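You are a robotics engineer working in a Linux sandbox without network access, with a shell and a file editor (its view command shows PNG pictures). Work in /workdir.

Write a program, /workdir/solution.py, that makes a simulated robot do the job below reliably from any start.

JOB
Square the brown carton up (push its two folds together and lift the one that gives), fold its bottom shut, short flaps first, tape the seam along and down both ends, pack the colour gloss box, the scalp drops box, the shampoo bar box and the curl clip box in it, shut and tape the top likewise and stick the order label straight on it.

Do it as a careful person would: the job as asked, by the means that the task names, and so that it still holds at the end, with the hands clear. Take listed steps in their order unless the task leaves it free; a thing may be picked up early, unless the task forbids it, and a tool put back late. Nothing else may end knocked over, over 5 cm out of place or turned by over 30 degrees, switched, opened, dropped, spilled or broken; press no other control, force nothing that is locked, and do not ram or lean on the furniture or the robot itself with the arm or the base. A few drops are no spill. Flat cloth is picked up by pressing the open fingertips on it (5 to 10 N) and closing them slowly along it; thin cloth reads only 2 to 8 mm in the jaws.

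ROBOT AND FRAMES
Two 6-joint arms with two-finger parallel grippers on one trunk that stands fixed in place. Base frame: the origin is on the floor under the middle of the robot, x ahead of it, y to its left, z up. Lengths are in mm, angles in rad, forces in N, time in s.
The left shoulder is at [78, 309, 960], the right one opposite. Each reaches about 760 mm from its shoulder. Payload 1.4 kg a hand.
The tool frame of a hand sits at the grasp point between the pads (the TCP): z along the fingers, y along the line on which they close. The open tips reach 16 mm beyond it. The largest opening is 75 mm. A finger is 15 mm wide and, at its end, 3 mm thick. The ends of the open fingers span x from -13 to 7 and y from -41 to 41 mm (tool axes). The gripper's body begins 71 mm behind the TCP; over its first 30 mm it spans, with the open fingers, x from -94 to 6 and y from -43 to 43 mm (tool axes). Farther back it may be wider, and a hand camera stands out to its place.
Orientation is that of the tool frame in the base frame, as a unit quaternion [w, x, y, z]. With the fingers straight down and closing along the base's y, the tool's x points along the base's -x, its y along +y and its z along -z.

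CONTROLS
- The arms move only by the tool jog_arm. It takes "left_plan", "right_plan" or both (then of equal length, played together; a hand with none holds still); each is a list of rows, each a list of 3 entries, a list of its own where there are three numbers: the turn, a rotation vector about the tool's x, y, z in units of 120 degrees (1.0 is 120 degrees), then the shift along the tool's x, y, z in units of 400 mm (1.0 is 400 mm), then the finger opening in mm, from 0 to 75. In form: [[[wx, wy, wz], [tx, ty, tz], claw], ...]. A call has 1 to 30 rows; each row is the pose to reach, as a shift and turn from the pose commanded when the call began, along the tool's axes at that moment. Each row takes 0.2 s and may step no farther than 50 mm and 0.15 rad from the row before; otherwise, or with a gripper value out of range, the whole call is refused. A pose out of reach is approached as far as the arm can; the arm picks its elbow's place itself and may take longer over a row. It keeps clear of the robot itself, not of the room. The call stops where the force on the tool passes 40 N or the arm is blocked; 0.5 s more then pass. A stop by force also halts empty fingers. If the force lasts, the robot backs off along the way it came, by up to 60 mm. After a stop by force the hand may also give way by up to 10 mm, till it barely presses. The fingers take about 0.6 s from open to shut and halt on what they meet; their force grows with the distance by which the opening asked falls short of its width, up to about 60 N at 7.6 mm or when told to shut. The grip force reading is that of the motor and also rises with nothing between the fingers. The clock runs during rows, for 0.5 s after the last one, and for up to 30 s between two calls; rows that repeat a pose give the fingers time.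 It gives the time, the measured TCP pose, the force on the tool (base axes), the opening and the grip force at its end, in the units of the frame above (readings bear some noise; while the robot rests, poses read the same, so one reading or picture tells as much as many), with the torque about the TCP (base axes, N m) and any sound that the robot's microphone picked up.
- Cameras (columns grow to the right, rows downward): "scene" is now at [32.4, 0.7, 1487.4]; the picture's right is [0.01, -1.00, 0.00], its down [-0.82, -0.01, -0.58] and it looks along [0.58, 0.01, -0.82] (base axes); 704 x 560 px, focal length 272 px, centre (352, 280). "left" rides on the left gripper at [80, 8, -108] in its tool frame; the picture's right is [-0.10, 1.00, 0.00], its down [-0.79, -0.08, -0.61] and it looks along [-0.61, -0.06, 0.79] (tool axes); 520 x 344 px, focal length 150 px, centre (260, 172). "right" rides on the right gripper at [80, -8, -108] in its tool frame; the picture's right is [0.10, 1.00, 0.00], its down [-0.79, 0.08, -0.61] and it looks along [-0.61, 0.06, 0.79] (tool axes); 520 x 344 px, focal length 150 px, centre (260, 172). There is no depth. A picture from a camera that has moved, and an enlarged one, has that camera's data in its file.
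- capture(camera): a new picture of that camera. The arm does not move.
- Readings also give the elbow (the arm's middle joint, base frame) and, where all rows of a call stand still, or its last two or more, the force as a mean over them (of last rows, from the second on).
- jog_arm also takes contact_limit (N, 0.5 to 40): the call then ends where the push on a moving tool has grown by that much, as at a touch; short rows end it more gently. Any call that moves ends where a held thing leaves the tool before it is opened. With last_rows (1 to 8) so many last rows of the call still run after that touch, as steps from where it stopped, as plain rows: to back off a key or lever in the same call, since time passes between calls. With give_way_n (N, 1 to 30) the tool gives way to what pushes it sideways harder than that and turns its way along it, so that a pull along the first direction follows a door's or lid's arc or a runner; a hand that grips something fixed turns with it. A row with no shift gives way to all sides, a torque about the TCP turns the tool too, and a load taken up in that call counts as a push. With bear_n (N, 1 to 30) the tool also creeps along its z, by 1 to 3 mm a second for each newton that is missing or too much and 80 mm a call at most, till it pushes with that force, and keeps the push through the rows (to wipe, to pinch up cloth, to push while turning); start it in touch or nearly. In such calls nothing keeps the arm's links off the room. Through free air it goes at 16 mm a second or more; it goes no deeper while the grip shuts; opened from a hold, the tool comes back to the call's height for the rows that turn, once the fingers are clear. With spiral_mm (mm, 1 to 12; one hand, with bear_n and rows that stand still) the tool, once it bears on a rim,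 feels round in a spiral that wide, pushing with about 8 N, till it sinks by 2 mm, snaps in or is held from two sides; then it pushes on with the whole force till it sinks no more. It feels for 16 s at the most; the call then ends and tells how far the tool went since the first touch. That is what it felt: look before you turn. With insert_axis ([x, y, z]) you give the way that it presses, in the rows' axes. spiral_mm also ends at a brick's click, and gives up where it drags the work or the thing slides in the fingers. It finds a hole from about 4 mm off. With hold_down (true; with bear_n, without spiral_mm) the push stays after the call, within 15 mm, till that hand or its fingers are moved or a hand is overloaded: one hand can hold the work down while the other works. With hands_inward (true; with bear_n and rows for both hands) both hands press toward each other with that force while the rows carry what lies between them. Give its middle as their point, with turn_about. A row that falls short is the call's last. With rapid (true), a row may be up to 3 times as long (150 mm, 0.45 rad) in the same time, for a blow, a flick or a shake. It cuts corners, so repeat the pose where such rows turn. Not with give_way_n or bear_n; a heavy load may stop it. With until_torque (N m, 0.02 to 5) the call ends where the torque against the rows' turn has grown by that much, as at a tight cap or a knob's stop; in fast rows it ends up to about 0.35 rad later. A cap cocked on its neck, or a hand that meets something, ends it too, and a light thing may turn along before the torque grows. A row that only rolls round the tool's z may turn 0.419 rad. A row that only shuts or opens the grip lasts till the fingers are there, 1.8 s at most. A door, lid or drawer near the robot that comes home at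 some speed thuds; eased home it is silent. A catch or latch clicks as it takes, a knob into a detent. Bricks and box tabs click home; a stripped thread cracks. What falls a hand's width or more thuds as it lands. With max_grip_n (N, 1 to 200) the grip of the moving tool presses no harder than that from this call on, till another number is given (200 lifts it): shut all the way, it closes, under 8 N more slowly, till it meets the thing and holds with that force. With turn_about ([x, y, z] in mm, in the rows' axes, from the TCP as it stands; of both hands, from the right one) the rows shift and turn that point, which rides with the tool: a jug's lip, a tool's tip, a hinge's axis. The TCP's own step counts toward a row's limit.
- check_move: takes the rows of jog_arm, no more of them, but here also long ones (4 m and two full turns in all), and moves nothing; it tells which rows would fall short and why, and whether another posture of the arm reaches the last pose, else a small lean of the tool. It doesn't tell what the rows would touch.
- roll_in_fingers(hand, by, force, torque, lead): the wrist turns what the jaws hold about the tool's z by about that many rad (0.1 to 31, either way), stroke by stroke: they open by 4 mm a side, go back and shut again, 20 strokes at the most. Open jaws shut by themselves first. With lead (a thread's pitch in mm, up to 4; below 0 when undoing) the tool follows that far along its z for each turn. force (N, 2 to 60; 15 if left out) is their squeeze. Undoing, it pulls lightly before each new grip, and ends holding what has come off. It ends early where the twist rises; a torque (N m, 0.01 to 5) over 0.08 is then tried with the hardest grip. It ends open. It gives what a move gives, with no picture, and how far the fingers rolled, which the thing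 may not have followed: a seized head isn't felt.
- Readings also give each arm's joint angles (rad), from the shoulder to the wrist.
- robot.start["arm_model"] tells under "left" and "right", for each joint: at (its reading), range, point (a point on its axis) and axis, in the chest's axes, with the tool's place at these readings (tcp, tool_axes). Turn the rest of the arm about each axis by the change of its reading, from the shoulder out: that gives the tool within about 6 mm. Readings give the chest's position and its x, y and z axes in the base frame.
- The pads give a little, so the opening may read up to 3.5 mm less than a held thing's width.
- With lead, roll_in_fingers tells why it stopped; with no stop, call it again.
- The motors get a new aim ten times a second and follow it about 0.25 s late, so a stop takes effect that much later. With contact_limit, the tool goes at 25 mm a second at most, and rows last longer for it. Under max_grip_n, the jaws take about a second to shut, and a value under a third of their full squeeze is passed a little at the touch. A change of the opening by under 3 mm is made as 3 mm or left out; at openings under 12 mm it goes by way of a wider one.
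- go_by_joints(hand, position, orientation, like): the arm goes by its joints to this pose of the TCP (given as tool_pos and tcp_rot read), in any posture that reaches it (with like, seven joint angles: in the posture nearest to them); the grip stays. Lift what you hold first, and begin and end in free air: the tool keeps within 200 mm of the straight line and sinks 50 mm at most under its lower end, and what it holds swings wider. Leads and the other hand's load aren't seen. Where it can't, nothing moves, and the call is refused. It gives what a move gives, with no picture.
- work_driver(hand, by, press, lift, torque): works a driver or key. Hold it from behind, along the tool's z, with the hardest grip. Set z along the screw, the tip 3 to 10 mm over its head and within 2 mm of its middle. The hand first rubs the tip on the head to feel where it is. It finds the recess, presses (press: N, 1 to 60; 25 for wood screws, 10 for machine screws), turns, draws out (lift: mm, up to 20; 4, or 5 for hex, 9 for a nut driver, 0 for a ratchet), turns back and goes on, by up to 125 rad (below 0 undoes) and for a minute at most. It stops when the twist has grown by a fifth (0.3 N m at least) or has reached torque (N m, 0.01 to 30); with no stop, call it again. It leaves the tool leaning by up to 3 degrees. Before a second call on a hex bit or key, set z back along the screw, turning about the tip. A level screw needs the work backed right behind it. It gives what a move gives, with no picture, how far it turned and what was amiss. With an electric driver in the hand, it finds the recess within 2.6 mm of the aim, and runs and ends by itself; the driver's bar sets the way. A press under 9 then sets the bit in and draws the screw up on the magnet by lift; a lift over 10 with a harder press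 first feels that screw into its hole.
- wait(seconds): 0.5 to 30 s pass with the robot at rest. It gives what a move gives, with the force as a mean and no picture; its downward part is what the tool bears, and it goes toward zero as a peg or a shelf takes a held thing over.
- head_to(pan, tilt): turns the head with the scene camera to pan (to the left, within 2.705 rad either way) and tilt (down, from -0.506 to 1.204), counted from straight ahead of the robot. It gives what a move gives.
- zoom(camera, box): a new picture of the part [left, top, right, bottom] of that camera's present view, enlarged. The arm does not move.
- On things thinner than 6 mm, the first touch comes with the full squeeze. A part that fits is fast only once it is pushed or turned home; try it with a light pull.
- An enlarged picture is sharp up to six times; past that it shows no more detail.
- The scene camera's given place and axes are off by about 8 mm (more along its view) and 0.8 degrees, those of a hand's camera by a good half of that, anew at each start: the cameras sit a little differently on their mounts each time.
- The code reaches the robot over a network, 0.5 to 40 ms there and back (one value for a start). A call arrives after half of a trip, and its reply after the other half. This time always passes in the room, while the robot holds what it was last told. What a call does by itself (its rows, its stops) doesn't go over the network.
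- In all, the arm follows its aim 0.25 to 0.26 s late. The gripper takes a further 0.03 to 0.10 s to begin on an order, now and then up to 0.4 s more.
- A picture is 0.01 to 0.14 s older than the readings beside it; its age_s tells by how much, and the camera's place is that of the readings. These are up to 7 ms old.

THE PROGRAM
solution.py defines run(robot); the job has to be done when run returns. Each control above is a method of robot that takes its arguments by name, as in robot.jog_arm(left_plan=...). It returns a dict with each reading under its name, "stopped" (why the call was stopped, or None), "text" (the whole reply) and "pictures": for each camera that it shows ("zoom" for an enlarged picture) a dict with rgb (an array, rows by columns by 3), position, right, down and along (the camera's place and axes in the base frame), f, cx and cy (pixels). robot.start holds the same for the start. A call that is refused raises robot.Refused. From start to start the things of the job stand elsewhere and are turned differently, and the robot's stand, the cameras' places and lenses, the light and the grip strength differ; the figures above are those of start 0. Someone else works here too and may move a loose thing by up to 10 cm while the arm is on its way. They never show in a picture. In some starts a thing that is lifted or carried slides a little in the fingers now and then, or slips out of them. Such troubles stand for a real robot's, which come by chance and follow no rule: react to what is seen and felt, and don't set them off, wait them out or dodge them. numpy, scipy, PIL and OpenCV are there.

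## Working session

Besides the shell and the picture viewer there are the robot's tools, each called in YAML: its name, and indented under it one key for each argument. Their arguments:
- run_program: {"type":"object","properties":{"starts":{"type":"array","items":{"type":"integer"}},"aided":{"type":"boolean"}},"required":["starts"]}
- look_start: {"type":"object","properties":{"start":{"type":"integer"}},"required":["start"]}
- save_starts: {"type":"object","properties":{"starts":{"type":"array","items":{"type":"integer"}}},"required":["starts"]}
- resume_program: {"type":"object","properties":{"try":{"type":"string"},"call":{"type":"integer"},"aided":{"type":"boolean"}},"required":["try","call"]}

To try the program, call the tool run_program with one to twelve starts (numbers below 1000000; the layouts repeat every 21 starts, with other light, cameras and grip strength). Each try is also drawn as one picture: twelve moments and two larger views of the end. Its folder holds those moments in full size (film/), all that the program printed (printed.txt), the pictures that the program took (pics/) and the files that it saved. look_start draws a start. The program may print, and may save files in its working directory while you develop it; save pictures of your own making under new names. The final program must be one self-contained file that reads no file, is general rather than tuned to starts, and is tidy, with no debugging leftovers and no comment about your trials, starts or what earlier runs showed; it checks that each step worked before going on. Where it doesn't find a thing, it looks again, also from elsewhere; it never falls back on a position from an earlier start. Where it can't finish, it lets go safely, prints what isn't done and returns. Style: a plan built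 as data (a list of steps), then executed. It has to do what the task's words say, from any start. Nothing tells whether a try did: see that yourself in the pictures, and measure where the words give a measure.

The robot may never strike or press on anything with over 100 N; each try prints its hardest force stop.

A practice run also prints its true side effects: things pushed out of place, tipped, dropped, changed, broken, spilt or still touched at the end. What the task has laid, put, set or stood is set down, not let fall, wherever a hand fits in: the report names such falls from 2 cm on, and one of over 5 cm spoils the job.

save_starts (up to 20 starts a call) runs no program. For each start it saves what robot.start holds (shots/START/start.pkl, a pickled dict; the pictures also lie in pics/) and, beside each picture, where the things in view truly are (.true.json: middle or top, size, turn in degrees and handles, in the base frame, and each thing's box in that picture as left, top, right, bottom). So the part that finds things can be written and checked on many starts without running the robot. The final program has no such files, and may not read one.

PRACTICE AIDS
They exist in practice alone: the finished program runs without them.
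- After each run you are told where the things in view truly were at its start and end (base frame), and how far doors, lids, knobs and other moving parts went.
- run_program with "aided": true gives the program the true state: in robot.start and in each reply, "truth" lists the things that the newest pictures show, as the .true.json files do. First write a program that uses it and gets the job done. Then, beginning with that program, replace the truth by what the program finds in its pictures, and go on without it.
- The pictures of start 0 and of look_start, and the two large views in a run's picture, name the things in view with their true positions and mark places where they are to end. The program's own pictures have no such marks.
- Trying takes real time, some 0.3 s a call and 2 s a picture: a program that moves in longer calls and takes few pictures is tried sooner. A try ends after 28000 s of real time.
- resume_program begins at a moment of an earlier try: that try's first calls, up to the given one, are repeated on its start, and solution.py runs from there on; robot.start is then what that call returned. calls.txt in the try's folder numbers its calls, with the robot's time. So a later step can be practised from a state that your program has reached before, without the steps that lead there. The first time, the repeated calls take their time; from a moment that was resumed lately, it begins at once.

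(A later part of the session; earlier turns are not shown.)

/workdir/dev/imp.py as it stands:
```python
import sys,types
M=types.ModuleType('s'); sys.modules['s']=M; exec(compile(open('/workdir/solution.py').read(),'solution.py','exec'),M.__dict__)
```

```bash
cd /workdir && cat src/45_fit.py; cat dev/resurvey.py; cat dev/data.py
```

```text
# ---------------------------------------------------------------- finding things in pictures

def ramp(value, low, high):
    return np.clip((value - low) / (high - low), 0, 1).astype(np.float32)


def hued(hue, spread, vivid):
    """Tells for each pixel, from 0 to 1, how well it has this hue and at least this saturation."""
    def tint(picture):
        h, s, v = picture.hsv
        return ramp(np.abs(wrap(h - hue)), spread + 4, spread - 4) * ramp(s, 0.6 * vivid, vivid) * ramp(v, 0.1, 0.2)
    return tint


def cardboard(picture):
    """Board is yellower and lighter than the other browns in view."""
    h, s, v = picture.hsv
    brown = hued(31, 19, 0.25)(picture) * ramp(s, 0.75, 0.65)
    shade = h + 12 * np.log(v + 0.02)
    middle = np.percentile(shade[brown > 0.5], (20, 97)).mean() if (brown > 0.5).any() else 0
    return brown * ramp(shade, middle - 5, middle + 5)


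def white(picture):
    h, s, v = picture.hsv
    return ramp(s, 0.25, 0.15) * ramp(v, 0.45, 0.6)


def round_about(place, reach):
    return np.column_stack([place[:2] - reach, place[:2] + reach])


def spots(picture, tint, parts, area, yaws):
    """Places on the table (x, y, yaw), the best first, where these parts, given about the origin,
    would cover what has this tint and leave bare what is round them."""
    height = np.mean([part.centre[2] for part in parts])
    eye = picture.p - vec(*np.mean(area, 1), 0)
    radius = max(np.linalg.norm(part.corners() - height * EZ, axis=1).max() for part in parts) * 1.4
    cell = max(3.0, radius / 60)
    half = int(radius / cell) + 6
    grid = np.stack(np.meshgrid(*(np.arange(low - half * cell, high + half * cell, cell) for low, high in area), [height], indexing="ij"), -1)[:, :, 0]
    pixels = picture.pixels(grid)
    plan = sample(tint(picture) * ~picture.hidden, pixels) * ((pixels >= 0) & (pixels < picture.size)).all(-1) * (picture.depth(grid) > 1)
    rays = 3 * np.stack(np.meshgrid(*[cell * np.arange(-half, half + 1)] * 2, [height], indexing="ij"), -1).reshape(-1, 3) - 2 * eye
    matches = []
    for yaw in yaws:
        inside = np.any([part.hides(eye @ rot(EZ, yaw), rays @ rot(EZ, yaw)) for part in parts], 0).reshape(2 * half + 1, -1)
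        ring = ndimage.binary_dilation(inside, iterations=5) & ~inside
        matches.append(cv2.filter2D(plan, -1, inside / inside.sum() - ring / ring.sum())[half:-half, half:-half])
    match, turn, grid = np.max(matches, 0), np.argmax(matches, 0), grid[half:-half, half:-half, :2]
    enough, places = max(0.6 * match.max(), 0.12), []
    while match.max() >= enough and len(places) < 6:
        best = np.unravel_index(match.argmax(), match.shape)
        places.append(vec(*grid[best], yaws[turn[best]]))
        match[np.linalg.norm(grid - grid[best], axis=-1) < 80] = 0
    return places


def edge_marks(picture, solids, others, spacing):
    """Pieces of the solids' edges that are open to the camera: each one's solid, its middle in that solid's axes and in space, and its run."""
    marks = []
    for k, solid in enumerate(solids):
        for a, b in solid.edges(picture.p):
            count = int(norm(b - a) / spacing + 0.7)
            middles = [a + (i + 0.5) / count * (b - a) for i in range(count)]
            marks += [(k, *middle, *solid.at(*middle), *(solid.axes @ (b - a) / count)) for middle in middles]
    marks = np.array(marks).reshape(-1, 10)
    marks = marks[(picture.depth(marks[:, 4:7]) > 40) & ~np.any([solid.hides(picture.p, marks[:, 4:7]) for solid in solids + others], 0)]
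    return marks[:, 0].astype(int), *np.split(marks[:, 1:], 3, axis=1)


def edge_like(contrast):
    return contrast**2 / (contrast**2 + 0.08**2)


def edge_maps(picture):
    """For twelve directions, by how much more each pixel looks like an edge that runs so than like one across it."""
    (by_row, by_column), blur = np.gradient(picture.tones, axis=(0, 1)), max(picture.f / 140, 2)
    maps = np.array([edge_like(2 * np.linalg.norm(by_row * cos(a) - by_column * sin(a), axis=2)) for a in range(0, 180, 15)], np.float32)
    maps = np.array([cv2.GaussianBlur(cv2.dilate(plane, np.ones((int(blur) | 1,) * 2)), (0, 0), blur / 2) for plane in maps - np.roll(maps, 6, axis=0)])
    return np.pad(((maps - 0.12) * ~picture.hidden)[:, 1:-1, 1:-1], ((0, 0), (1, 1), (1, 1)))


def sweep(picture, maps, solids, others, middle, reach, twists):
    """The shift (x, y) of up to reach and the twist about middle with which the solids' edges best lie on the picture's."""
    _, _, points, runs = edge_marks(picture, solids, others, 16)
    shifts, found = np.array(grid((-reach, reach + 1, 6), (-reach, reach + 1, 6), (0, 1))), []
    stride = 1 + len(points) * len(shifts) // 2_000_000
    for twist in twists:
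        at, run = middle + (points[::stride] - middle) @ rot(EZ, twist).T, runs[::stride] @ rot(EZ, twist).T
        ways = np.arctan2(*(picture.pixels(at + run) - picture.pixels(at)).T[::-1]) * 12 / np.pi
        *across, depth = np.float32((at - picture.p) @ picture.R).T[:, :, None] + np.float32(shifts @ picture.R).T[:, None]
        column, row = (np.clip(c + 0.5 + picture.f * v / np.maximum(depth, 1), 0, size - 1).astype(int)
                       for v, c, size in zip(across, picture.c.tolist(), picture.size.tolist()))
        scores = maps[ways.round().astype(int)[:, None] % 12, row, column].sum(0)
        found.append((scores.max(), vec(*shifts[scores.argmax(), :2], twist)))
    return max(found, key=lambda pair: pair[0])[1]


class Tracing:
    """The edges of some solids that a picture should show, and how much like an edge it looks across each, within so many mm."""

    def __init__(self, picture, solids, others, tint, reach):
        self.picture = picture
        scale = picture.f / max(picture.depth(np.mean([solid.centre for solid in solids], 0)), 80)
        owner, local, points, runs = edge_marks(picture, solids, others, max(4.0, 6 / scale))
        at, run = picture.pixels(points), picture.pixels(points + runs / 2) - picture.pixels(points - runs / 2)
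        length = np.linalg.norm(run, axis=1)
        column, row = np.clip(at, 0, picture.size - 1).astype(int).T
        shown = (length > 1.5) & ((at > 3) & (at < picture.size - 4)).all(1) & ~picture.hidden[row, column]
        self.owner, self.local, self.at, self.run = owner[shown], local[shown], at[shown], run[shown]
        self.normal = (run[shown] / length[shown, None]) @ [(0, 1), (-1, 0)]
        self.span = int(reach * scale) + 3
        self.profiles = self.across(solids, tint, max(0.6, scale * reach / 12)) if shown.any() else np.zeros((0, 2 * self.span + 1))

    def points(self, solids):
        centres, axes = (np.array([getattr(solid, k) for solid in solids])[self.owner] for k in ("centre", "axes"))
        return centres + np.einsum("nij,nj->ni", axes, self.local)

    def across(self, solids, tint, blur):
        picture = self.picture
        lines = self.at[:, None] + np.arange(-self.span - 1, self.span + 2)[:, None] * self.normal[:, None]

        def read(image):
            return np.mean([sample(image, lines + f * self.run[:, None]) for f in (-0.6, -0.3, 0, 0.3, 0.6)], 0)

        tones = read(picture.tones)
        contrast = np.linalg.norm(tones[:, 2:] - tones[:, :-2], axis=2)
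        profiles = edge_like(contrast) * (0.6 + 0.4 * contrast / ndimage.maximum_filter1d(contrast + 1e-6, 7, axis=1))
        if tint is not None:
            beside = [picture.beyond(self.at + side * 2 * self.normal) for side in (1, -1)]
            inward = np.subtract(*(np.any([solid.hides(picture.p, rays) for solid in solids], 0).astype(float) for rays in beside))
            step = ndimage.gaussian_filter1d(read(tint(picture))[:, 1:-1], 1.5 * blur + 0.5, axis=1, order=1) * 2.5 * (1.5 * blur + 0.5)
            profiles = profiles + inward[:, None] * step
        return ndimage.gaussian_filter1d(profiles, blur, axis=1)

    def offsets(self, solids):
        """How far, in pixels, the edges of these solids lie from the marked ones."""
        return ((self.picture.pixels(self.points(solids)) - self.at) * self.normal).sum(1)

    def scores(self, offsets):
        place = np.clip(offsets + self.span, 0, 2 * self.span - 1e-6)
        low, rows = place.astype(int), np.arange(len(self.owner))
        return self.profiles[rows, low] * (1 - place + low) + self.profiles[rows, low + 1] * (place - low)


def fit(shape, guess, doubt, pictures, others=(), tint=None, reaches=(30, 10, 4)):
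    """The values, within some of their doubt of the guess, for which the edges of shape's solids lie on edges in the pictures.

    It also gives how well they then do, about 0.2 where there is nothing and over 0.5 where the thing is.
    """
    rng, x, doubt = np.random.default_rng(0), np.zeros(len(guess)), vec(*doubt)
    for reach in reaches:
        tracings = [Tracing(picture, shape(guess + x * doubt), list(others), tint, reach) for picture in pictures]
        nudged = [shape(guess + (x + 0.01 * step) * doubt) for step in np.eye(len(x))]
        slopes = [np.array([tracing.offsets(solids) / 0.01 for solids in nudged]) for tracing in tracings]
        spread = np.minimum(1.5, 0.6 / (np.hstack([np.abs(slope) / tracing.span for slope, tracing in zip(slopes, tracings)]).max(1, initial=1e-6)))
        best = np.zeros(len(x))
        for size in np.geomspace(1, 0.04, 22):
            trials = best + size * spread * rng.normal(size=(160, len(x))) * (rng.random((160, len(x))) < rng.random((160, 1))**2 + 1 / len(x))
            trials[0] = best
            score = sum(tracing.scores(trials @ slope).sum(1) for slope, tracing in zip(slopes, tracings))
            best = trials[np.argmax(score - 0.5 * ((x + trials)**2).sum(1))]
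        x = x + best
    scores = np.concatenate([tracing.scores(best @ slope) for slope, tracing in zip(slopes, tracings)])
    return guess + x * doubt, float(scores.sum() / (len(scores) + 10))


def block(centre, size, kind=Solid, axes=np.eye(3)):
    return kind(vec(*centre), axes, vec(*size))


@dataclass
class Kind:
    """What a thing looks like, and how well its edges must fit for it to count as seen.

    Its parts are given in its own axes: those that show, those that have its tint, and those that take room.
    """
    size: tuple
    tint: callable = None
    sure: float = 0.8
    foot: float = TABLE
    yaws: range = range(-90, 90, 5)
    shown: list = None
    tinted: list = None
    bulk: list = None

    def __post_init__(self):
        self.shown = self.shown or [block(ZERO, self.size)]
        self.tinted, self.bulk = self.tinted or self.shown, self.bulk or self.shown

    def at(self, x, y, yaw, rise=0.0):
        return standing(x, y, self.foot + rise, yaw, self.size)

    def parts(self, place):
        return [self.at(*place).bears(part) for part in self.shown]

    def guesses(self, area, picture):
        """Places in the area where it may be; each is tried again by itself, as the camera sees it from there."""
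        parts = [self.at(0, 0, 0).bears(part) for part in self.tinted]
        return [again for place in spots(picture, self.tint, parts, area, self.yaws)
                for again in spots(picture, self.tint, parts, round_about(place, 30), self.yaws)[:1]]

    def confirm(self, place, pictures, others):
        """Its place (x, y, yaw, and if given its rise) near this one, as the pictures show it; None if it is not there."""
        place, score = fit(self.parts, place, (6, 6, 3, 4)[:len(place)], pictures, others, self.tint, (14, 7, 3))
        log('   confirm', place, round(score, 2))
        return place if score > self.sure else None

    def leads(self, area, pictures, others):
        """Batches of places where it may be, the likeliest first: by its tint, by its edges alone, and by its tint in the other pictures."""
        first, middle = pictures[0], vec(*np.mean(area, 1), 0)
        guesses = self.guesses(area, first)
        yield guesses
        yield [place + vec(0, 0, turn * self.yaws.step) for place in guesses[:2] for turn in (-12, -6, 6, 12, 18)]
        yield [middle + sweep(first, edge_maps(first), self.parts(middle), others, middle, int(np.ptp(area, axis=1).mean() / 2), self.yaws)]
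        yield from (self.guesses(area, picture) for picture in pictures[1::2])

    def seek(self, area, pictures, others):
        """Its place in this area; None if it is not there."""
        reach = np.clip(max(self.size) / 6, 20, 60)
        for starts in self.leads(area, pictures, others):
            rough = [fit(self.parts, place, (reach / 2, reach / 2, 2 * self.yaws.step), pictures[:1] + pictures[1::3], others, self.tint, (reach, reach / 3, 6))
                     for place in starts]
            found = self.confirm(max(rough, key=lambda pair: pair[1])[0], pictures, others) if rough else None
            if found is not None:
                return found
        return None


FLAT = Carton(ZERO, np.column_stack([EY, EZ, EX]), 2.0)
FLAT_KIND = Kind((LENGTH, WIDTH, 0), cardboard, 0.5, 0.0, range(45, 136, 5), FLAT.placed(0, 0, 0).solids())
GUN_RED = [block((-90, -17.5, -1), (128, 25, 22)), block(ROLL + 24 * EZ, (75, 75, 1), Drum)]
EASEL = block((-29, 0, 0), (2, 420, 297), axes=rot(EY, 27))
KINDS = {
    **{name: Kind(size, hued(*tint)) for (name, size), tint in zip(BOXES.items(), ((264, 18, 0.3), (145, 28, 0.14), (56, 11, 0.35), (322, 27, 0.17)))},
    GUN: Kind((307, 125, 58), hued(0, 12, 0.45), 0.68, yaws=range(-180, 180, 5), tinted=GUN_RED,
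              shown=GUN_RED + [block(ROLL, (107, 107, 48), Drum), block(ROLLER, (24, 24, 54), Drum), block(ROLL + 26 * EZ, (28, 28, 5), Drum)],
              bulk=[block((-90, -17.5, -4), (128, 25, 40)), block(ROLL, (100, 100, 58)), block((110, -35, 0), (87, 55, 58))]),
    LABEL: Kind((114, 76, 0.8), white, 0.9, TABLE + 74.6),
    "label feeder": Kind((118, 120, 75)),
    "leaflet": Kind((193, 420, 265), white, 0.8, yaws=range(-30, 31, 3), shown=[EASEL], tinted=[block((-45, 0, -125), (110, 430, 2))],
                    bulk=[replace(EASEL, size=vec(8, 420, 297)), block((67, 0, 0), (60, 420, 265))]),
    "table": Kind((700, 1200, 25), hued(27, 13, 0.38), 0.45, TABLE - 25, range(-2, 3))}


def kind_for(name, thing):
    """A box looks as its present size has it, whichever face it lies on."""
    return Kind(tuple(thing.size), KINDS[name].tint) if name in BOXES else KINDS[name]


"""survey() again on the pictures that a run took: job, pictures = resurvey(run)"""
exec(open('/workdir/dev/data.py').read())
def resurvey(run, quiet=False):
    D=load(run)[:25]; cache=f'/tmp/rs_{run}.pkl'
    class R: pass
    r=R(); r.start=dict(scalars(D[0]['read']),pictures={'scene':D[0]['shot'],'left':D[4]['shot'],'right':D[14]['shot']})
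    job=Job(r); last=job.body.last; L=[]; M.log=lambda *a:L.append(a)
    for h,a in job.body.arms.items():
        d=D[4 if h=='left' else 14]; g=Picture.given(h,d['shot']); p,Rr=chain(h,np.delete(d['read'][h+'_joint angles'],2))[:2]; job.eyes.mounts[h]=((g.p-p)@Rr,Rr.T@g.R)
    keep={}
    def look_round(job):
        if os.path.exists(cache):
            out,mounts,joints=pickle.load(open(cache,'rb')); job.eyes.correct(mounts,joints); return out
        shots=[]
        for d in D[1:24]:
            p=placed(job,d); shots.append((p,job.body.arms[p.camera].reading if p.camera in SIDE else None,landmarks(p)))
        job.body.take(last); out=calibrate(job.eyes,shots)
        pickle.dump((out,job.eyes.mounts,{h:(a.zero,a.shift) for h,a in job.body.arms.items()}),open(cache,'wb')); return out
    M.look_round=look_round; job.eyes.look=lambda c,*a:(lambda p:(job.body.take(last),p)[1])(placed(job,D[24]))
    sl=M.__dict__.setdefault('_sl',M.set_level)
    def set_level(job,p): keep['p']=sl(job,p); return keep['p']
    M.set_level=set_level; err=None
    try: survey(job)
    except Failed as e: err=e
    T={t['name']:t for t in D[24]['truth'] or []}
    if not quiet: print(run,err,[l[2] for l in L if 'confirm' in l[0]],[(job.things[n].centre[:2]-T[n]['centre'][:2]).round().tolist() for n in BOXES if n in job.things and n in T],place_of(job.carton),flush=True)
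    return job,keep.get('p')
if __name__=='__main__':
    os.chdir('/tmp')
    for run in sys.argv[1:]: resurvey(run)
exec(open('/workdir/dev/imp.py').read())
from s import *
import json,glob,time,pickle,os,sys
from PIL import Image
def rundir(run): return f"/workdir/runs/{run}" if os.path.isdir(f"/workdir/runs/{run}") else glob.glob(f"/workdir/runs/{run}*")[0]
def load(run):
    d=rundir(run)
    rows=[json.loads(l) for l in open(d+'/truth.jsonl')]
    fs=sorted(glob.glob(d+'/pics/*.png'),key=lambda f:int(os.path.basename(f).split('_')[0])); fs=[f for f in fs if not os.path.basename(f).startswith('000')]
    out=[]; k=len(fs)-1
    for r in rows[::-1]:
        want='zoom' if r['call']=='zoom' else r['args']['camera']
        while not fs[k].endswith(want+'.png'): k-=1
        f=fs[k]; k-=1
        j=json.load(open(f[:-4]+'.json')); j['rgb']=np.array(Image.open(f).convert('RGB'))
        out.append(dict(name=os.path.basename(f)[:-4],cam=r['args']['camera'],shot=j,read=r['read'],truth=r['truth'],n=r['n'],call=r['call']))
    return out[::-1]
class Still:
    def __init__(s,start): s.start=start
def start_of(run):
    d=rundir(run); P={}
    for c in ('scene','left','right'):
        j=json.load(open(f'{d}/pics/000_{c}.json')); j['rgb']=np.array(Image.open(f'{d}/pics/000_{c}.png').convert('RGB')); P[c]=j
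    return P
def restore(run,step='cal'):
    import base64
    n,s=open(rundir(run)+f'/state_{step}.txt').read().split()
    return thaw(pickle.loads(base64.b64decode(s))[2])
def placed(job,d):
    job.body.take(scalars(d['read'])); p=job.eyes.placed(Picture.given(d['cam'],d['shot'])); return replace(p,hidden=p.covered(job.body.spheres()))
def draw(im,pic,solids,col=(255,0,0),k=1):
    for s in solids:
        c=s.corners()
        if pic.depth(c).min()<20: continue
        u=(pic.pixels(c)+.5)*k-.5
        for bit in (1,2,4):
            for i in range(8):
                if not i&bit: cv2.line(im,tuple((u[i]*16).astype(int).tolist()),tuple((u[i|bit]*16).astype(int).tolist()),col,1,cv2.LINE_AA,4)
    return im
def sheet(ims,cols,name='a',w=None):
    w=w or 1500//cols; ims=[cv2.resize(i,(w,int(w*i.shape[0]/i.shape[1])),interpolation=cv2.INTER_AREA) for i in ims]; h=max(i.shape[0] for i in ims)
    W=np.zeros((h*((len(ims)+cols-1)//cols),w*cols,3),np.uint8)
    for k,i in enumerate(ims): W[k//cols*h:k//cols*h+i.shape[0],k%cols*w:(k%cols+1)*w]=i
    Image.fromarray(W).save(f'/workdir/v/{name}.png')
def scalars(r): return {k:(v[0] if len(v)==1 else v) for k,v in r.items()}
RUNS=['060_start0','061_start1','060_start2']+[f'061_start{k}' for k in range(3,14)]+['060_start20']

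def traced(pic,solids,k=2,box=None,col=(0,255,255)):
    im=cv2.resize(pic.rgb,None,fx=k,fy=k,interpolation=cv2.INTER_CUBIC); t=Tracing(pic,solids,[],None,3)
    for a,r in zip(t.at,t.run): cv2.line(im,tuple((((a-r/4+.5)*k-.5)*16).astype(int).tolist()),tuple((((a+r/4+.5)*k-.5)*16).astype(int).tolist()),col,1,cv2.LINE_AA,4)
    if box and len(t.at):
        c=(t.at.min(0)+t.at.max(0))/2*k; h=np.ptp(t.at,axis=0).max()*k*.6+6
        im=cv2.getRectSubPix(im,(int(2*h),int(2*h)),tuple(c.tolist()))
    return im
```

```bash
cd /workdir && cat dev/harness.py; cat dev/clean.py; cat dev/all.sh
```

```text
# ================================================================ development harness
import pickle, base64, time, traceback, json
from scipy import optimize
np.set_printoptions(precision=1, suppress=True, linewidth=200)


def log(*a):
    with open('out.txt', 'a') as f: print(*a, file=f)


class Proxy:
    def __init__(self, robot, n=0):
        self.r, self.n, self.start, self.Refused = robot, n, robot.start, robot.Refused
        self.truth = robot.start.get('truth'); self.read = {k: list(map(float, np.atleast_1d(v))) for k, v in robot.start.items() if k.startswith(('left_', 'right_'))}
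    def __getattr__(self, name):
        f = getattr(self.r, name)
        def call(**k):
            self.n += 1
            out = f(**k)
            if 'left_tool_pos' in out: self.read = {k: list(map(float, np.atleast_1d(v))) for k, v in out.items() if k.startswith(('left_', 'right_'))}
            if name in ('capture', 'zoom'):
                self.truth = out.get('truth')
                with open('truth.jsonl', 'a') as g: g.write(json.dumps(dict(n=self.n, call=name, args=k, read=self.read, truth=self.truth)) + '\n')
            if out.get('stopped'): log('  STOP', self.n, out['stopped'])
            for line in out.get('text', '').split('\n'):
                if name != 'check_move' and any(w in line for w in ('leant', 'would meet', 'thud', 'click', 'crack', 'sound')): log('  TEXT', self.n, line[:200])
            return out
        return call
    def __reduce__(self): return (dict, ())


_move = Body.move
def move(self, left=None, right=None, tag='', **k):
    for h, ws in (('left', left), ('right', right)):
        if ws is not None:
            last = self.arms[h].goal; m = 9
            for w in ws if isinstance(ws, list) else [ws]:
                last = w.after(last); m = min(m, self.arms[h].margin(last))
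            if m < 0.04: log('  !! reach', tag, h, round(m, 2))
    ok = _move(self, left, right, **k)
    if tag:
        for h, ws in (('left', left), ('right', right)):
            a = self.arms[h]
            if ws is not None: log(f"  {tag} #{self.robot.n} t={self.last['t']} {h[0]} tip={a.tip} e={a.p - a.goal.p} re={np.degrees(rotvec(a.R @ a.goal.R.T))} w={a.width}")
    for h, ws in (('left', left), ('right', right)):
        a = self.arms[h]
        if ws is not None and not a.goal.force.any() and a.miss()[0] > (4.5 if k.get('exact') else 22):
            log(f"  ?? {tag} #{self.robot.n} {h[0]} e={a.p - a.goal.p} p={a.p} q={a.q.round(2).tolist()} dq={np.degrees(a.solve(a.goal) - a.q)} cmd={np.degrees(a.command - a.reading)} apart={apart(*[b.spheres(b.q, b.goal.grip) for b in self.arms.values()]):.0f} trunk={gaps(a.spheres(a.q, a.goal.grip), TRUNK).min():.0f}")
    return ok
Body.move = move


_nodes = Router.nodes
def nodes(self):
    out = _nodes(self)
    if out is None: log('  no route', self.arm.hand, [(int(g.argmin()), round(float(g.min()))) for _, g in self.ends], len(self.retreats(self.start)), len(self.retreats(self.end)), self.start.round(2).tolist(), self.end.round(2).tolist())
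    return out
Router.nodes = nodes


def project(pic, X):
    d = np.asarray(X, float) - pic["position"]
    z = d @ pic["along"]
    return np.stack([pic["cx"] + pic["f"] * (d @ pic["right"]) / z, pic["cy"] + pic["f"] * (d @ pic["down"]) / z], -1)


def peek(job, X, size, cam='scene'):
    """zoom picture round X"""
    robot = job.body.robot
    if cam != 'scene' or getattr(job, '_scene', None) is None:
        base = robot.capture(camera=cam)['pictures'][cam]
        base = dict(base, shape=base['rgb'].shape, rgb=None)
        if cam == 'scene': job._scene = base
    else: base = job._scene
    u, v = project(base, X); H, W = base['shape'][:2]
    w = min(W, size * base['f'] / ((np.array(X) - base['position']) @ base['along'])); h = w * H / W
    u = np.clip(u, w / 2, W - w / 2); v = np.clip(v, h / 2, H - h / 2)
    return robot.zoom(camera=cam, box=[int(u - w / 2), int(v - h / 2), int(u + w / 2), int(v + h / 2)])['pictures']['zoom']


def true_carton(truth, prior):
    T = {t['name'].replace('brown carton', '').strip(): t for t in truth if t['name'].startswith('brown carton')}
    c = replace(prior, flaps=dict(prior.flaps))
    for w in ('right', 'left', 'back'):
        if w + ' wall' in T: c.angle = T[w + ' wall']['now'] if w != 'back' else 180 - T['back wall']['now']
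    for (w, e) in c.flaps:
        k = f"{w} {'top' if e > 0 else 'bottom'} flap"
        if k in T: c.flaps[w, e] = T[k]['now']
    def at(x): return replace(c, centre=c.centre + x[:3], axes=Rotation.from_rotvec(x[3:] / 100).as_matrix() @ c.axes)
    def res(x):
        m = at(x); r = [x * 0.01]
        for w in WALLS:
            k = '' if w == 'front' else w + ' wall'
            if k in T: r.append(m.wall(w).centre - T[k]['centre'])
            for e in (-1, 1):
                k = f"{w} {'top' if e > 0 else 'bottom'} flap"
                if k in T: r.append(m.hinge(w, e)[0] - T[k]['pivot'])
        return np.concatenate(r)
    s = optimize.least_squares(res, np.zeros(6))
    return at(s.x), float(np.abs(s.fun).max()), T


def brief(c):
    return f"{c.centre} psi={c.yaw:.1f} ang={c.angle:.1f} " + ' '.join(f"{w[0]}{'bt'[e > 0]}={a:.0f}" for (w, e), a in c.flaps.items() if abs(a) > 2)


def see(job, tag='', size=620, snap=True):
    if snap: peek(job, job.carton.centre, size)
    if not job.body.robot.truth: return
    c, err, T = true_carton(job.body.robot.truth, job.carton)
    up = c.axes[:, np.argmax(np.abs(c.axes[2]))]; up = up * np.sign(up[2])
    log(f"  TRUE {tag} #{job.body.robot.n} {c.centre} psi={c.yaw:.1f} ang={c.angle:.1f} " + ' '.join(f"{k[0]}{k.split()[1][0]}={t['now']:.0f}" for k, t in T.items() if 'flap' in k and abs(t['now']) > 2) + f" up={(up[:2]*57.3)} n={len(T)}")


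_fit_carton = fit_carton
SCORES = []
def fit_carton(job, *a, **k):
    c, score = _fit_carton(job, *a, **k); SCORES.append(round(score, 2))
    return c, score


_measure = measure
def measure(job, *a, **k):
    was = job.carton; SCORES.clear()
    try: c = _measure(job, *a, **k)
    except Failed: log('  unseen', SCORES); see(job, snap=False); raise
    log(f"  seen #{job.body.robot.n} {brief(c)} s={SCORES} moved={c.centre[:2] - was.centre[:2]} {wrap(c.yaw - was.yaw):.1f}")
    see(job, snap=False)
    return c


def seat_truth(job, seat):
    t = truth_of(job, job.held.name)
    if t: log('      true', t, 'est', job.body.arms[job.held.hand].tool.bears(seat).centre, 'was', job.body.arms[job.held.hand].tool.bears(job.held.seat).centre)


def truth_of(job, name):
    t = [t for t in job.body.robot.truth or [] if t['name'] == {GUN: 'red tape gun'}.get(name, name)]
    return t and (t[0]['centre'], t[0]['yaw'], t[0]['tilt'])


def recorded(name):
    f = globals()[name]
    def g(job, *a, **k):
        if isinstance(job.body.robot.r, object) and hasattr(job.body.robot.r, 'zoom'):
            last = job.body.last; job.body.last = {k: v for k, v in last.items() if k not in ('pictures', 'truth', 'arm_model', 'text')}
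            with open('cases.txt', 'a') as out: out.write(base64.b64encode(pickle.dumps((name, job.body.robot.n, freeze((job, a, k))))).decode() + '\n')
            job.body.last = last
        return f(job, *a, **k)
    globals()[name] = g


for _name in ('measure', 'find', 'seen_from', 'reseat'): recorded(_name)


def run(robot):
    g = globals()
    first = 0
    log('cwd', __import__('os').getcwd(), sorted(robot.start)[:30])
    if g.get('STATE'):
        first, n, job = pickle.loads(base64.b64decode(STATE))
        job = thaw(job); job.body.robot = Proxy(robot, n)
    else:
        job = Job(Proxy(robot))
    names = [s[0] for s in STEPS]
    if isinstance(first, str): first = names.index(first) + 1
    for name, step, *args in STEPS[first:]:
        t0 = time.process_time()
        try:
            if not g.get('RETRY'): step(job, *args)
            elif not attempt(job, Step(name, step, tuple(args))): print('failed in', name); return
        except Exception:
            log(traceback.format_exc()[-700:]); print('failed in', name); return
        log(f"== {name} done #{job.body.robot.n} t={job.body.last['t']} cpu={time.process_time() - t0:.1f}")
        job.body.last = {k: v for k, v in job.body.last.items() if k not in ('pictures', 'truth', 'arm_model')}
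        with open(f'state_{name}.txt', 'w') as f:
            f.write(f"{job.body.robot.n} " + base64.b64encode(pickle.dumps((name, job.body.robot.n, freeze(job)))).decode())


def freeze(o):
    if isinstance(o, Proxy): return None
    if isinstance(o, Eyes): return ('__obj__', 'Eyes', freeze(dict(mounts=o.mounts, whole={k: replace(p, rgb=p.rgb.shape, hidden=None) for k, p in o.whole.items()})))
    if isinstance(o, np.ndarray): return ('__array__', o.tolist(), o.shape, str(o.dtype))
    if isinstance(o, dict): return {k: freeze(v) for k, v in o.items()}
    if isinstance(o, list): return [freeze(v) for v in o]
    if isinstance(o, tuple): return tuple(freeze(v) for v in o)
    if isinstance(o, np.generic): return o.item()
    if isinstance(o, type({}.keys())): return list(o)
    if type(o).__name__ in globals() and hasattr(o, '__dict__'): return ('__obj__', type(o).__name__, freeze(vars(o)))
    return o


def thaw(o):
    if isinstance(o, tuple) and o and isinstance(o[0], str) and o[0] == '__array__': return np.array(o[1], o[3]).reshape(o[2])
    if isinstance(o, tuple) and o and isinstance(o[0], str) and o[0] == '__obj__':
        x = object.__new__(globals()[o[1]]); x.__dict__.update(thaw(o[2]))
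        if isinstance(x, Picture): x.rgb = np.zeros(x.rgb, np.uint8)
        if isinstance(x, Job) and hasattr(x, 'eyes'): x.eyes.body = x.body
        if isinstance(x, Body): x.left, x.right = x.arms['left'], x.arms['right']
        return x
    if isinstance(o, dict): return {k: thaw(v) for k, v in o.items()}
    if isinstance(o, list): return [thaw(v) for v in o]
    if isinstance(o, tuple): return tuple(thaw(v) for v in o)
    return o



"""solution.py = src/* without the development logging"""
import glob,re,ast,builtins,sys
parts=[open(f).read().strip('\n') for f in sorted(glob.glob('/workdir/src/[1-8]*.py'))]
t='\n\n\n'.join(parts)+'\n'
t=re.sub(r'^ *log\(.*\n','',t,flags=re.M); t=re.sub(r", tag='\w+'",'',t); t=re.sub(r'\n{4,}','\n\n\n',t)
out=sys.argv[1] if len(sys.argv)>1 else '/workdir/solution.py'
open(out,'w').write(t)
tree=ast.parse(t)
stored={n.id for n in ast.walk(tree) if isinstance(n,ast.Name) and not isinstance(n.ctx,ast.Load)}|{n.name for n in ast.walk(tree) if isinstance(n,(ast.FunctionDef,ast.ClassDef,ast.ExceptHandler))}|{n.arg for n in ast.walk(tree) if isinstance(n,ast.arg)}|{(n.asname or n.name) for n in ast.walk(tree) if isinstance(n,ast.alias)}
loaded={n.id for n in ast.walk(tree) if isinstance(n,ast.Name) and isinstance(n.ctx,ast.Load)}|{n.attr for n in ast.walk(tree) if isinstance(n,ast.Attribute)}
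print('undefined',{n.id for n in ast.walk(tree) if isinstance(n,ast.Name) and isinstance(n.ctx,ast.Load)}-stored-set(dir(builtins)))
print('unused',stored-loaded)
for f in ast.walk(tree):
    if isinstance(f,ast.FunctionDef):
        s={n.id for n in ast.walk(f) if isinstance(n,ast.Name) and isinstance(n.ctx,ast.Store)}|{a.arg for a in f.args.args}; l={n.id for n in ast.walk(f) if isinstance(n,ast.Name) and isinstance(n.ctx,ast.Load)}
        if s-l-{'_','self'}: print(f.name,s-l-{'_','self'})
print(len(t.split('\n')),'lines; longest',max(map(len,t.split('\n'))))
#!/bin/bash
# all.sh last from K... : dry runs, two at a time
cp /workdir/solution.py /tmp/sol_fake.py; export OMP_NUM_THREADS=1; last=$1; from=$2; shift 2; [ $from = - ] && from=
printf '%s\n' "$@" | xargs -P2 -I{} sh -c "echo {} \$(python3 /workdir/dev/fake.py {} $last $from 2>&1 | tail -1) \$(grep -c '^carry' /tmp/fake/{}/out.txt) carries \$(grep -c '!!\|no route' /tmp/fake/{}/out.txt) warn \$(grep '^==' /tmp/fake/{}/out.txt | tail -1) \$(grep 'Failed:\|Error' /tmp/fake/{}/out.txt | tail -1)"
```

```bash
cd /workdir && cat src/74_tape.py; sed -n 1,60p src/76_pack.py; grep -n "^def \|^class " src/70_carton.py
```

```text
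# ---------------------------------------------------------------- taping

HALF = LENGTH / 2 + BOARD
WORKING_HOLD = on_handle(20, -1)


def gun_eases(job, gun):
    yield from hold_eases(job, GUN, gun, "right", WORKING_HOLD, 1)


def turn_gun_handy(job):
    """Lay the gun so that the right hand can take it the way that it works with it."""
    home, others = job.things[GUN], job.solids(GUN, "table", "carton")
    work = np.array([(*job.work_spot, TABLE + 30, 0)])
    goals = []
    for dx, dy, yaw in grid((-210, 31, 30), (-120, 91, 30), (20, 71, 10)):
        gun = KINDS[GUN].at(home.centre[0] + dx, home.centre[1] + dy, yaw)
        parts = [gun.bears(part) for part in KINDS[GUN].bulk]
        if job.on_table(parts) > 0 and gaps(work, parts).min() > 215 and clearance(parts, others) > 25 and (ease := least(gun_eases(job, gun))) > 0.3:
            goals.append((norm((dx, dy)) / 600 + abs(yaw - home.yaw) / 300 + 1 - ease, gun))
    carry(job, GUN, *feasible(best_carry(job, GUN, home, goals, ["right"]), "turn the tape gun"))


def take_gun(job):
    gun = find(job, GUN)
    job.gun_home = job.gun_home or gun
    if least(gun_eases(job, gun)) < 0.3:
        turn_gun_handy(job)
        find(job, GUN)
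    take(job, GUN, "right", WORKING_HOLD)


def return_gun(job):
    for _ in range(3):
        gun = find(job, GUN)
        if norm(gun.centre - job.gun_home.centre) < 15 and abs(wrap(gun.yaw - job.gun_home.yaw)) < 8:
            return
        carry(job, GUN, *feasible(best_carry(job, GUN, gun, [(0, job.gun_home)], ["right"]), "put the tape gun back"))
    raise Failed("the tape gun does not get back to its place")


def rolling(job, along, above, pitch, ahead=0.0, down=0.0):
    """The gun with its roller so far along the seam and above it, its handle so steeply ahead, and pushing so hard ahead and down."""
    d = seam_way(job.carton)
    u, w = -cos(pitch) * d - sin(pitch) * EZ, cos(pitch) * EZ - sin(pitch) * d
    axes, roller, force = np.column_stack([u, w, np.cross(u, w)]), on_seam(job.carton, along, above), ahead * d - down * EZ
    way = job.held.at(Solid(roller - axes @ ROLLER, axes, ZERO), force)
    return replace(way, torque=np.cross(roller - way.p, force) / 1000)


def roll_on(job, points, **pace):
    job.body.move(right=[rolling(job, *point) for point in points], hold=1, **pace, tag='roll')
    check_held(job)
    if (job.body.right.goal.p - job.body.right.p) @ seam_way(job.carton) > 24:
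        raise Failed("the tape gun is caught")


def roll_up(job):
    """Up the right end, and lightly over its edge, where the roller would else catch on the flaps' ends or leap ahead."""
    roll_on(job, [(-HALF - 12, -58, 125, 6)] * 2, step=4)
    roll_on(job, [(-HALF - 12, -13, 125, 6, -1)], step=3)
    roll_on(job, [(-HALF - 12, 24, 115), (-HALF + 19, 22, 100)], step=5, turn=4, exact=2)
    roll_on(job, [(-HALF + 19, 12, 100, 1, 6)] * 2, step=3)


def shows_tape(picture, points, across):
    """Whether at each of these points the picture is much less blue than the bare board to the sides of it."""
    def blueness(*offsets):
        patches = [np.array(points) + offset * across for offset in offsets]
        return np.median(sample(picture.tones, picture.pixels(np.array(patches))) @ vec(0, 0, -1), axis=0)

    log('   tape', (blueness(-60, -50, 50, 60) - blueness(-12, -8, 8, 12)).round(2).tolist())
    return (blueness(-60, -50, 50, 60) - blueness(-12, -8, 8, 12) > 0.15).all()


def check_tape(job, end):
    """See that tape lies on the right half of the seam, and well down the right end."""
    job.carton = job.carton.folded(WALLS, end, 90)
    job.park()
    carton = measure(job, job.carton.folded(LONG, end, 52), shear=1)
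    d = seam_way(carton)
    across = np.cross(d, EZ)
    if not shows_tape(job.eyes.look("scene", carton.centre, 400), [on_seam(carton, along) for along in range(-105, 16, 10)], across):
        raise Failed("the tape does not lie along the seam")
    picture = view(job, "right", on_seam(carton, -HALF, -30), d - 0.4 * EZ, 230, 220)
    if not shows_tape(picture, [on_seam(carton, -HALF, -below) for below in (14, 22, 30, 38, 46)], across):
        raise Failed("the tape does not reach down the end")


def stroke(job, end):
    """Tape one end wall from below, over its edge and on along the seam, while the left hand holds the carton and its flaps."""
    body, carton = job.body, measure(job, *(job.carton.folded(LONG, end, angle) for angle in (52, 90)), shear=1)
    if min(carton.flaps[name, end] for name in LONG) < 90:
        fold_long(job, end)
    wall = max((name for name in SHORT if (name, end) not in job.taped), key=lambda name: carton.wall(name).axes[:, 1] @ heading(WORK_YAW))
    bring(job, job.work_spot, WORK_YAW + 180 * (wall == "left"), 30)
    take_gun(job)
    hold_shut(job, end, rolling(job, -32, 12, 80))
    job.travel(right=rolling(job, -HALF - 45, -58, 125))
    reseat(job)
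    body.move(right=rolling(job, -HALF - 22, -58, 125), step=10, exact=2, tag='near')
    roll_up(job)
    roll_on(job, [(-74, 12, 100, 1.5, 6), (-32, 12, 80, 1.5, 6)], step=6, turn=3)
    body.move(left=[body.left.goal.moved(ZERO, ZERO), body.left.goal.moved(45 * unit(EZ - body.left.goal.R[:, 2]), ZERO)], step=15)
    job.park("left")
    roll_on(job, [(40, 12, 70, 1.5, 6)], step=8)
    body.move(right=[rolling(job, 40, 12, 70), rolling(job, 40, 55, 70)], step=8)
    job.stroked = wall
    put_back(job)


def tape(job, end):
    if not job.stroked:
        stroke(job, end)
    wall, job.stroked = job.stroked, None
    check_tape(job, end)
    job.taped.add((wall, end))


# ---------------------------------------------------------------- packing

# Two stacks at the right end leave room to bend the left flap well past shut.
# Each box's place along the seam and aside, the height of what it lies on, and how it is tipped to keep the fingers off the wall.
SLOTS = dict(zip(BOXES, ((-42, 26, 0, 5), (-50, -26, 0, 5), (-60, 27, 36, 8), (-60, -30, 36, 8))))


def slot(carton, name, tipped=False):
    along, aside, under, tip = SLOTS[name]
    x, y, _ = on_seam(carton, along, 0, aside)
    box = standing(x, y, TABLE + 2 * BOARD + 0.75 + under, azimuth(seam_way(carton)) - 90, BOXES[name])
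    return replace(box, axes=box.axes @ rot(EY, -np.sign(aside) * tip), centre=box.centre + sin(tip) * 18 * EZ) if tipped else box


def plan_packing(job, name):
    return best_carry(job, name, job.things[name], either_way(slot(job.carton, name, True)))


def pack(job, name):
    bring(job, job.packing_spot, nearest_yaw(measure(job), WORK_YAW))
    find(job, name)
    for _ in range(3):
        if plan_packing(job, name)[1] > 0.25:
            break
        set_aside(job, name)
    how = feasible(plan_packing(job, name), f"pack the {name}")
    carry(job, name, *how)
    box = seen_from(job, how[0], name, slot(job.carton, name))
    del job.things[name]
    job.carton.goods[name] = job.carton.shell.local(box or slot(job.carton, name))


9:class Squaring:
30:def squaring_eases(job, flat):
38:def lay_ready(job):
56:def pin_ledge(job, plan, height):
71:def opens(job, flat):
80:def lift_fold(job, plan, first):
98:def square_up(job):
125:def on_flap(flap, hold, grip, off=0):
132:def raising(start, xy, yaw, rising):
145:def skewed(carton):
149:def lead_by_flap(job, start):
191:def stand_up(job):
202:def pinch_spots(carton, axis, point):
214:class Lead:
255:def shoving(start, xy, twist, axis, lift):
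262:def bring(job, xy, yaw, slack=20):
284:def seam_way(carton):
289:def nearest_yaw(carton, yaw):
293:def tipping(start):
312:def turn_upright(job):
```

```bash
cd /workdir && cat dev/tr.py; for k in 59 60 62 63 65; do echo == $k; awk '/== tshort/{f=1} f&&/trace/{n++; if(n<=9) print}' runs/100_start$k/out.txt | cut -c1-150; done
```

```text
import sys,re,glob
import numpy as np
# tr.py RUN fromstep tostep : condensed fold traces
run,a,b=sys.argv[1:4]
for d in sorted(glob.glob(f'/workdir/runs/{run}*')):
    L=open(d+'/out.txt').read().replace('np.float64','').split('\n'); on=False; rows=[]; print('--',d.split('/')[-1])
    def flush():
        if rows:
            best={}
            for k,f,lag,la,le,ra,re_ in rows: best[k]=(f,lag,la,le,ra,re_)
            print('     L',' '.join(f"{v[2]}:{np.linalg.norm(v[3]):.0f}" for v in best.values())); print('     R',' '.join(f"{v[4]}:{np.linalg.norm(v[5]):.0f}" for v in best.values()), 'fmax',max(r[1] for r in rows))
            rows.clear()
    for l in L:
        if l.startswith(f'== {a} done'): on=True
        if l.startswith(f'== {b} done'): flush(); on=False
        if not on: continue
        m=re.match(r'\s*trace (\d+) f=(\S+) lag=(\S+) l a=(\S+) e=\[(.*?)\] r a=(\S+) e=\[(.*?)\]',l)
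        if m: rows.append((int(m[1]),float(m[2]),float(m[3]),m[4],np.array(m[5].split(),float),m[6],np.array(m[7].split(),float))); continue
        if l.startswith('fold') or 'MISHAP' in l: flush(); print('  ',l[:110]); 
        elif rows and 'seen #' in l: flush(); print('    ',re.sub(r'\s+',' ',re.sub(r's=\[.*?\] ','',l))[:150])
== 59
  trace 1 f=1.0 lag=0 l a=-2 e=[-2.  2. -3.] r a=67 e=[ 0. -1.  0.]
  trace 2 f=1.0 lag=0 l a=-2 e=[-2.  2. -4.] r a=78 e=[ 0.  0. -1.]
  trace 3 f=1.0 lag=0 l a=-2 e=[-1.  2. -3.] r a=89 e=[ 1.  0. -0.]
  trace 4 f=1.0 lag=0 l a=-2 e=[-0.  2. -3.] r a=99 e=[ 0. -3. -6.]
  trace 5 f=1.0 lag=0 l a=-2 e=[-0.  1. -2.] r a=110 e=[ 2. -0.  4.]
  trace 6 f=1.0 lag=0 l a=-2 e=[-1.  3. -1.] r a=110 e=[ 2. -1.  4.]
  trace 7 f=1.0 lag=0 l a=7 e=[-3.  2. -3.] r a=110 e=[ 1. -1.  3.]
  trace 8 f=1.0 lag=3 l a=16 e=[-7.  4. -4.] r a=110 e=[ 1. -0.  3.]
  trace 9 f=1.1 lag=8 l a=25 e=[-12.   4.  -4.] r a=110 e=[1. 0. 3.]
== 60
  trace 1 f=1.0 lag=0 l a=-1 e=[-1. -0.  1.] r a=68 e=[-1. -1. -1.]
  trace 2 f=1.0 lag=0 l a=-1 e=[-1. -1.  1.] r a=79 e=[-1. -0. -4.]
  trace 3 f=1.0 lag=0 l a=-1 e=[-0.  3. -3.] r a=90 e=[-1. -1. -4.]
  trace 4 f=1.0 lag=0 l a=-1 e=[-2.  0. -2.] r a=101 e=[-0. -1. -3.]
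  trace 5 f=1.0 lag=0 l a=-1 e=[ 1.  1. -1.] r a=112 e=[0. 1. 6.]
  trace 6 f=1.0 lag=0 l a=-1 e=[-1.  0. -0.] r a=112 e=[1. 1. 7.]
  trace 7 f=1.0 lag=1 l a=8 e=[-2.  0. -2.] r a=112 e=[-1.  1.  5.]
  trace 8 f=1.0 lag=5 l a=17 e=[-8.  1. -3.] r a=112 e=[-1.  1.  5.]
  trace 9 f=1.2 lag=9 l a=26 e=[-13.   0.  -2.] r a=112 e=[-1.  1.  5.]
== 62
  trace 1 f=1.0 lag=0 l a=1 e=[ 1. -0. -3.] r a=66 e=[-2. -0. -1.]
  trace 2 f=1.0 lag=0 l a=1 e=[-1.  1. -3.] r a=76 e=[-1.  0. -4.]
  trace 3 f=1.0 lag=0 l a=1 e=[ 1.  1. -2.] r a=87 e=[-1.  1. -4.]
  trace 4 f=1.0 lag=0 l a=1 e=[ 0. -0. -1.] r a=97 e=[-0. -1. -6.]
  trace 5 f=1.0 lag=0 l a=1 e=[ 1.  0. -1.] r a=108 e=[1. 0. 3.]
  trace 6 f=1.0 lag=0 l a=1 e=[-1.  1. -3.] r a=108 e=[2. 0. 3.]
  trace 7 f=1.0 lag=-1 l a=10 e=[-3.  2. -7.] r a=108 e=[1. 1. 2.]
  trace 8 f=0.9 lag=3 l a=19 e=[-9.  3. -7.] r a=108 e=[1. 0. 2.]
  trace 9 f=1.1 lag=7 l a=28 e=[-13.   3.  -5.] r a=108 e=[-0.  0.  1.]
== 63
  trace 1 f=1.0 lag=0 l a=-1 e=[-1. -0. -3.] r a=64 e=[-2. -2. -2.]
  trace 2 f=1.0 lag=0 l a=-1 e=[-1.  0. -2.] r a=75 e=[-2. -0. -6.]
  trace 3 f=1.0 lag=0 l a=-1 e=[-0. -0. -2.] r a=85 e=[-1. -2. -6.]
  trace 4 f=1.0 lag=0 l a=-1 e=[-0. -0. -2.] r a=96 e=[-1. -3. -8.]
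  trace 5 f=1.0 lag=0 l a=-1 e=[-0. -0. -2.] r a=106 e=[ 0. -2.  3.]
  trace 6 f=1.0 lag=0 l a=-1 e=[-0.  1. -2.] r a=106 e=[ 0. -2.  2.]
  trace 7 f=1.0 lag=-1 l a=8 e=[-1.  0. -3.] r a=106 e=[-1. -1.  2.]
  trace 8 f=1.0 lag=4 l a=17 e=[-6.  1. -2.] r a=106 e=[ 1. -1.  4.]
  trace 9 f=1.1 lag=8 l a=26 e=[-10.   2.  -1.] r a=106 e=[-1. -1.  3.]
== 65
  trace 1 f=1.0 lag=0 l a=-1 e=[ 0.  1. -4.] r a=67 e=[2. 1. 3.]
  trace 2 f=1.0 lag=0 l a=-1 e=[-2. -1. -1.] r a=78 e=[ 1. -1. -1.]
  trace 3 f=1.0 lag=0 l a=-1 e=[ 0. -1.  0.] r a=89 e=[ 1. -1. -1.]
  trace 4 f=1.0 lag=0 l a=-1 e=[1. 0. 0.] r a=99 e=[ 3. -2. -7.]
  trace 5 f=1.0 lag=0 l a=-1 e=[ 0. -1.  0.] r a=110 e=[4. 0. 4.]
  trace 6 f=1.0 lag=0 l a=-1 e=[-2. -0.  1.] r a=110 e=[4. 0. 4.]
  trace 7 f=1.0 lag=1 l a=8 e=[-3. -0. -2.] r a=110 e=[4. 0. 3.]
  trace 8 f=1.1 lag=4 l a=17 e=[-7.  1. -3.] r a=110 e=[2. 1. 3.]
  trace 9 f=1.2 lag=9 l a=26 e=[-12.   2.  -1.] r a=110 e=[3. 0. 3.]
```

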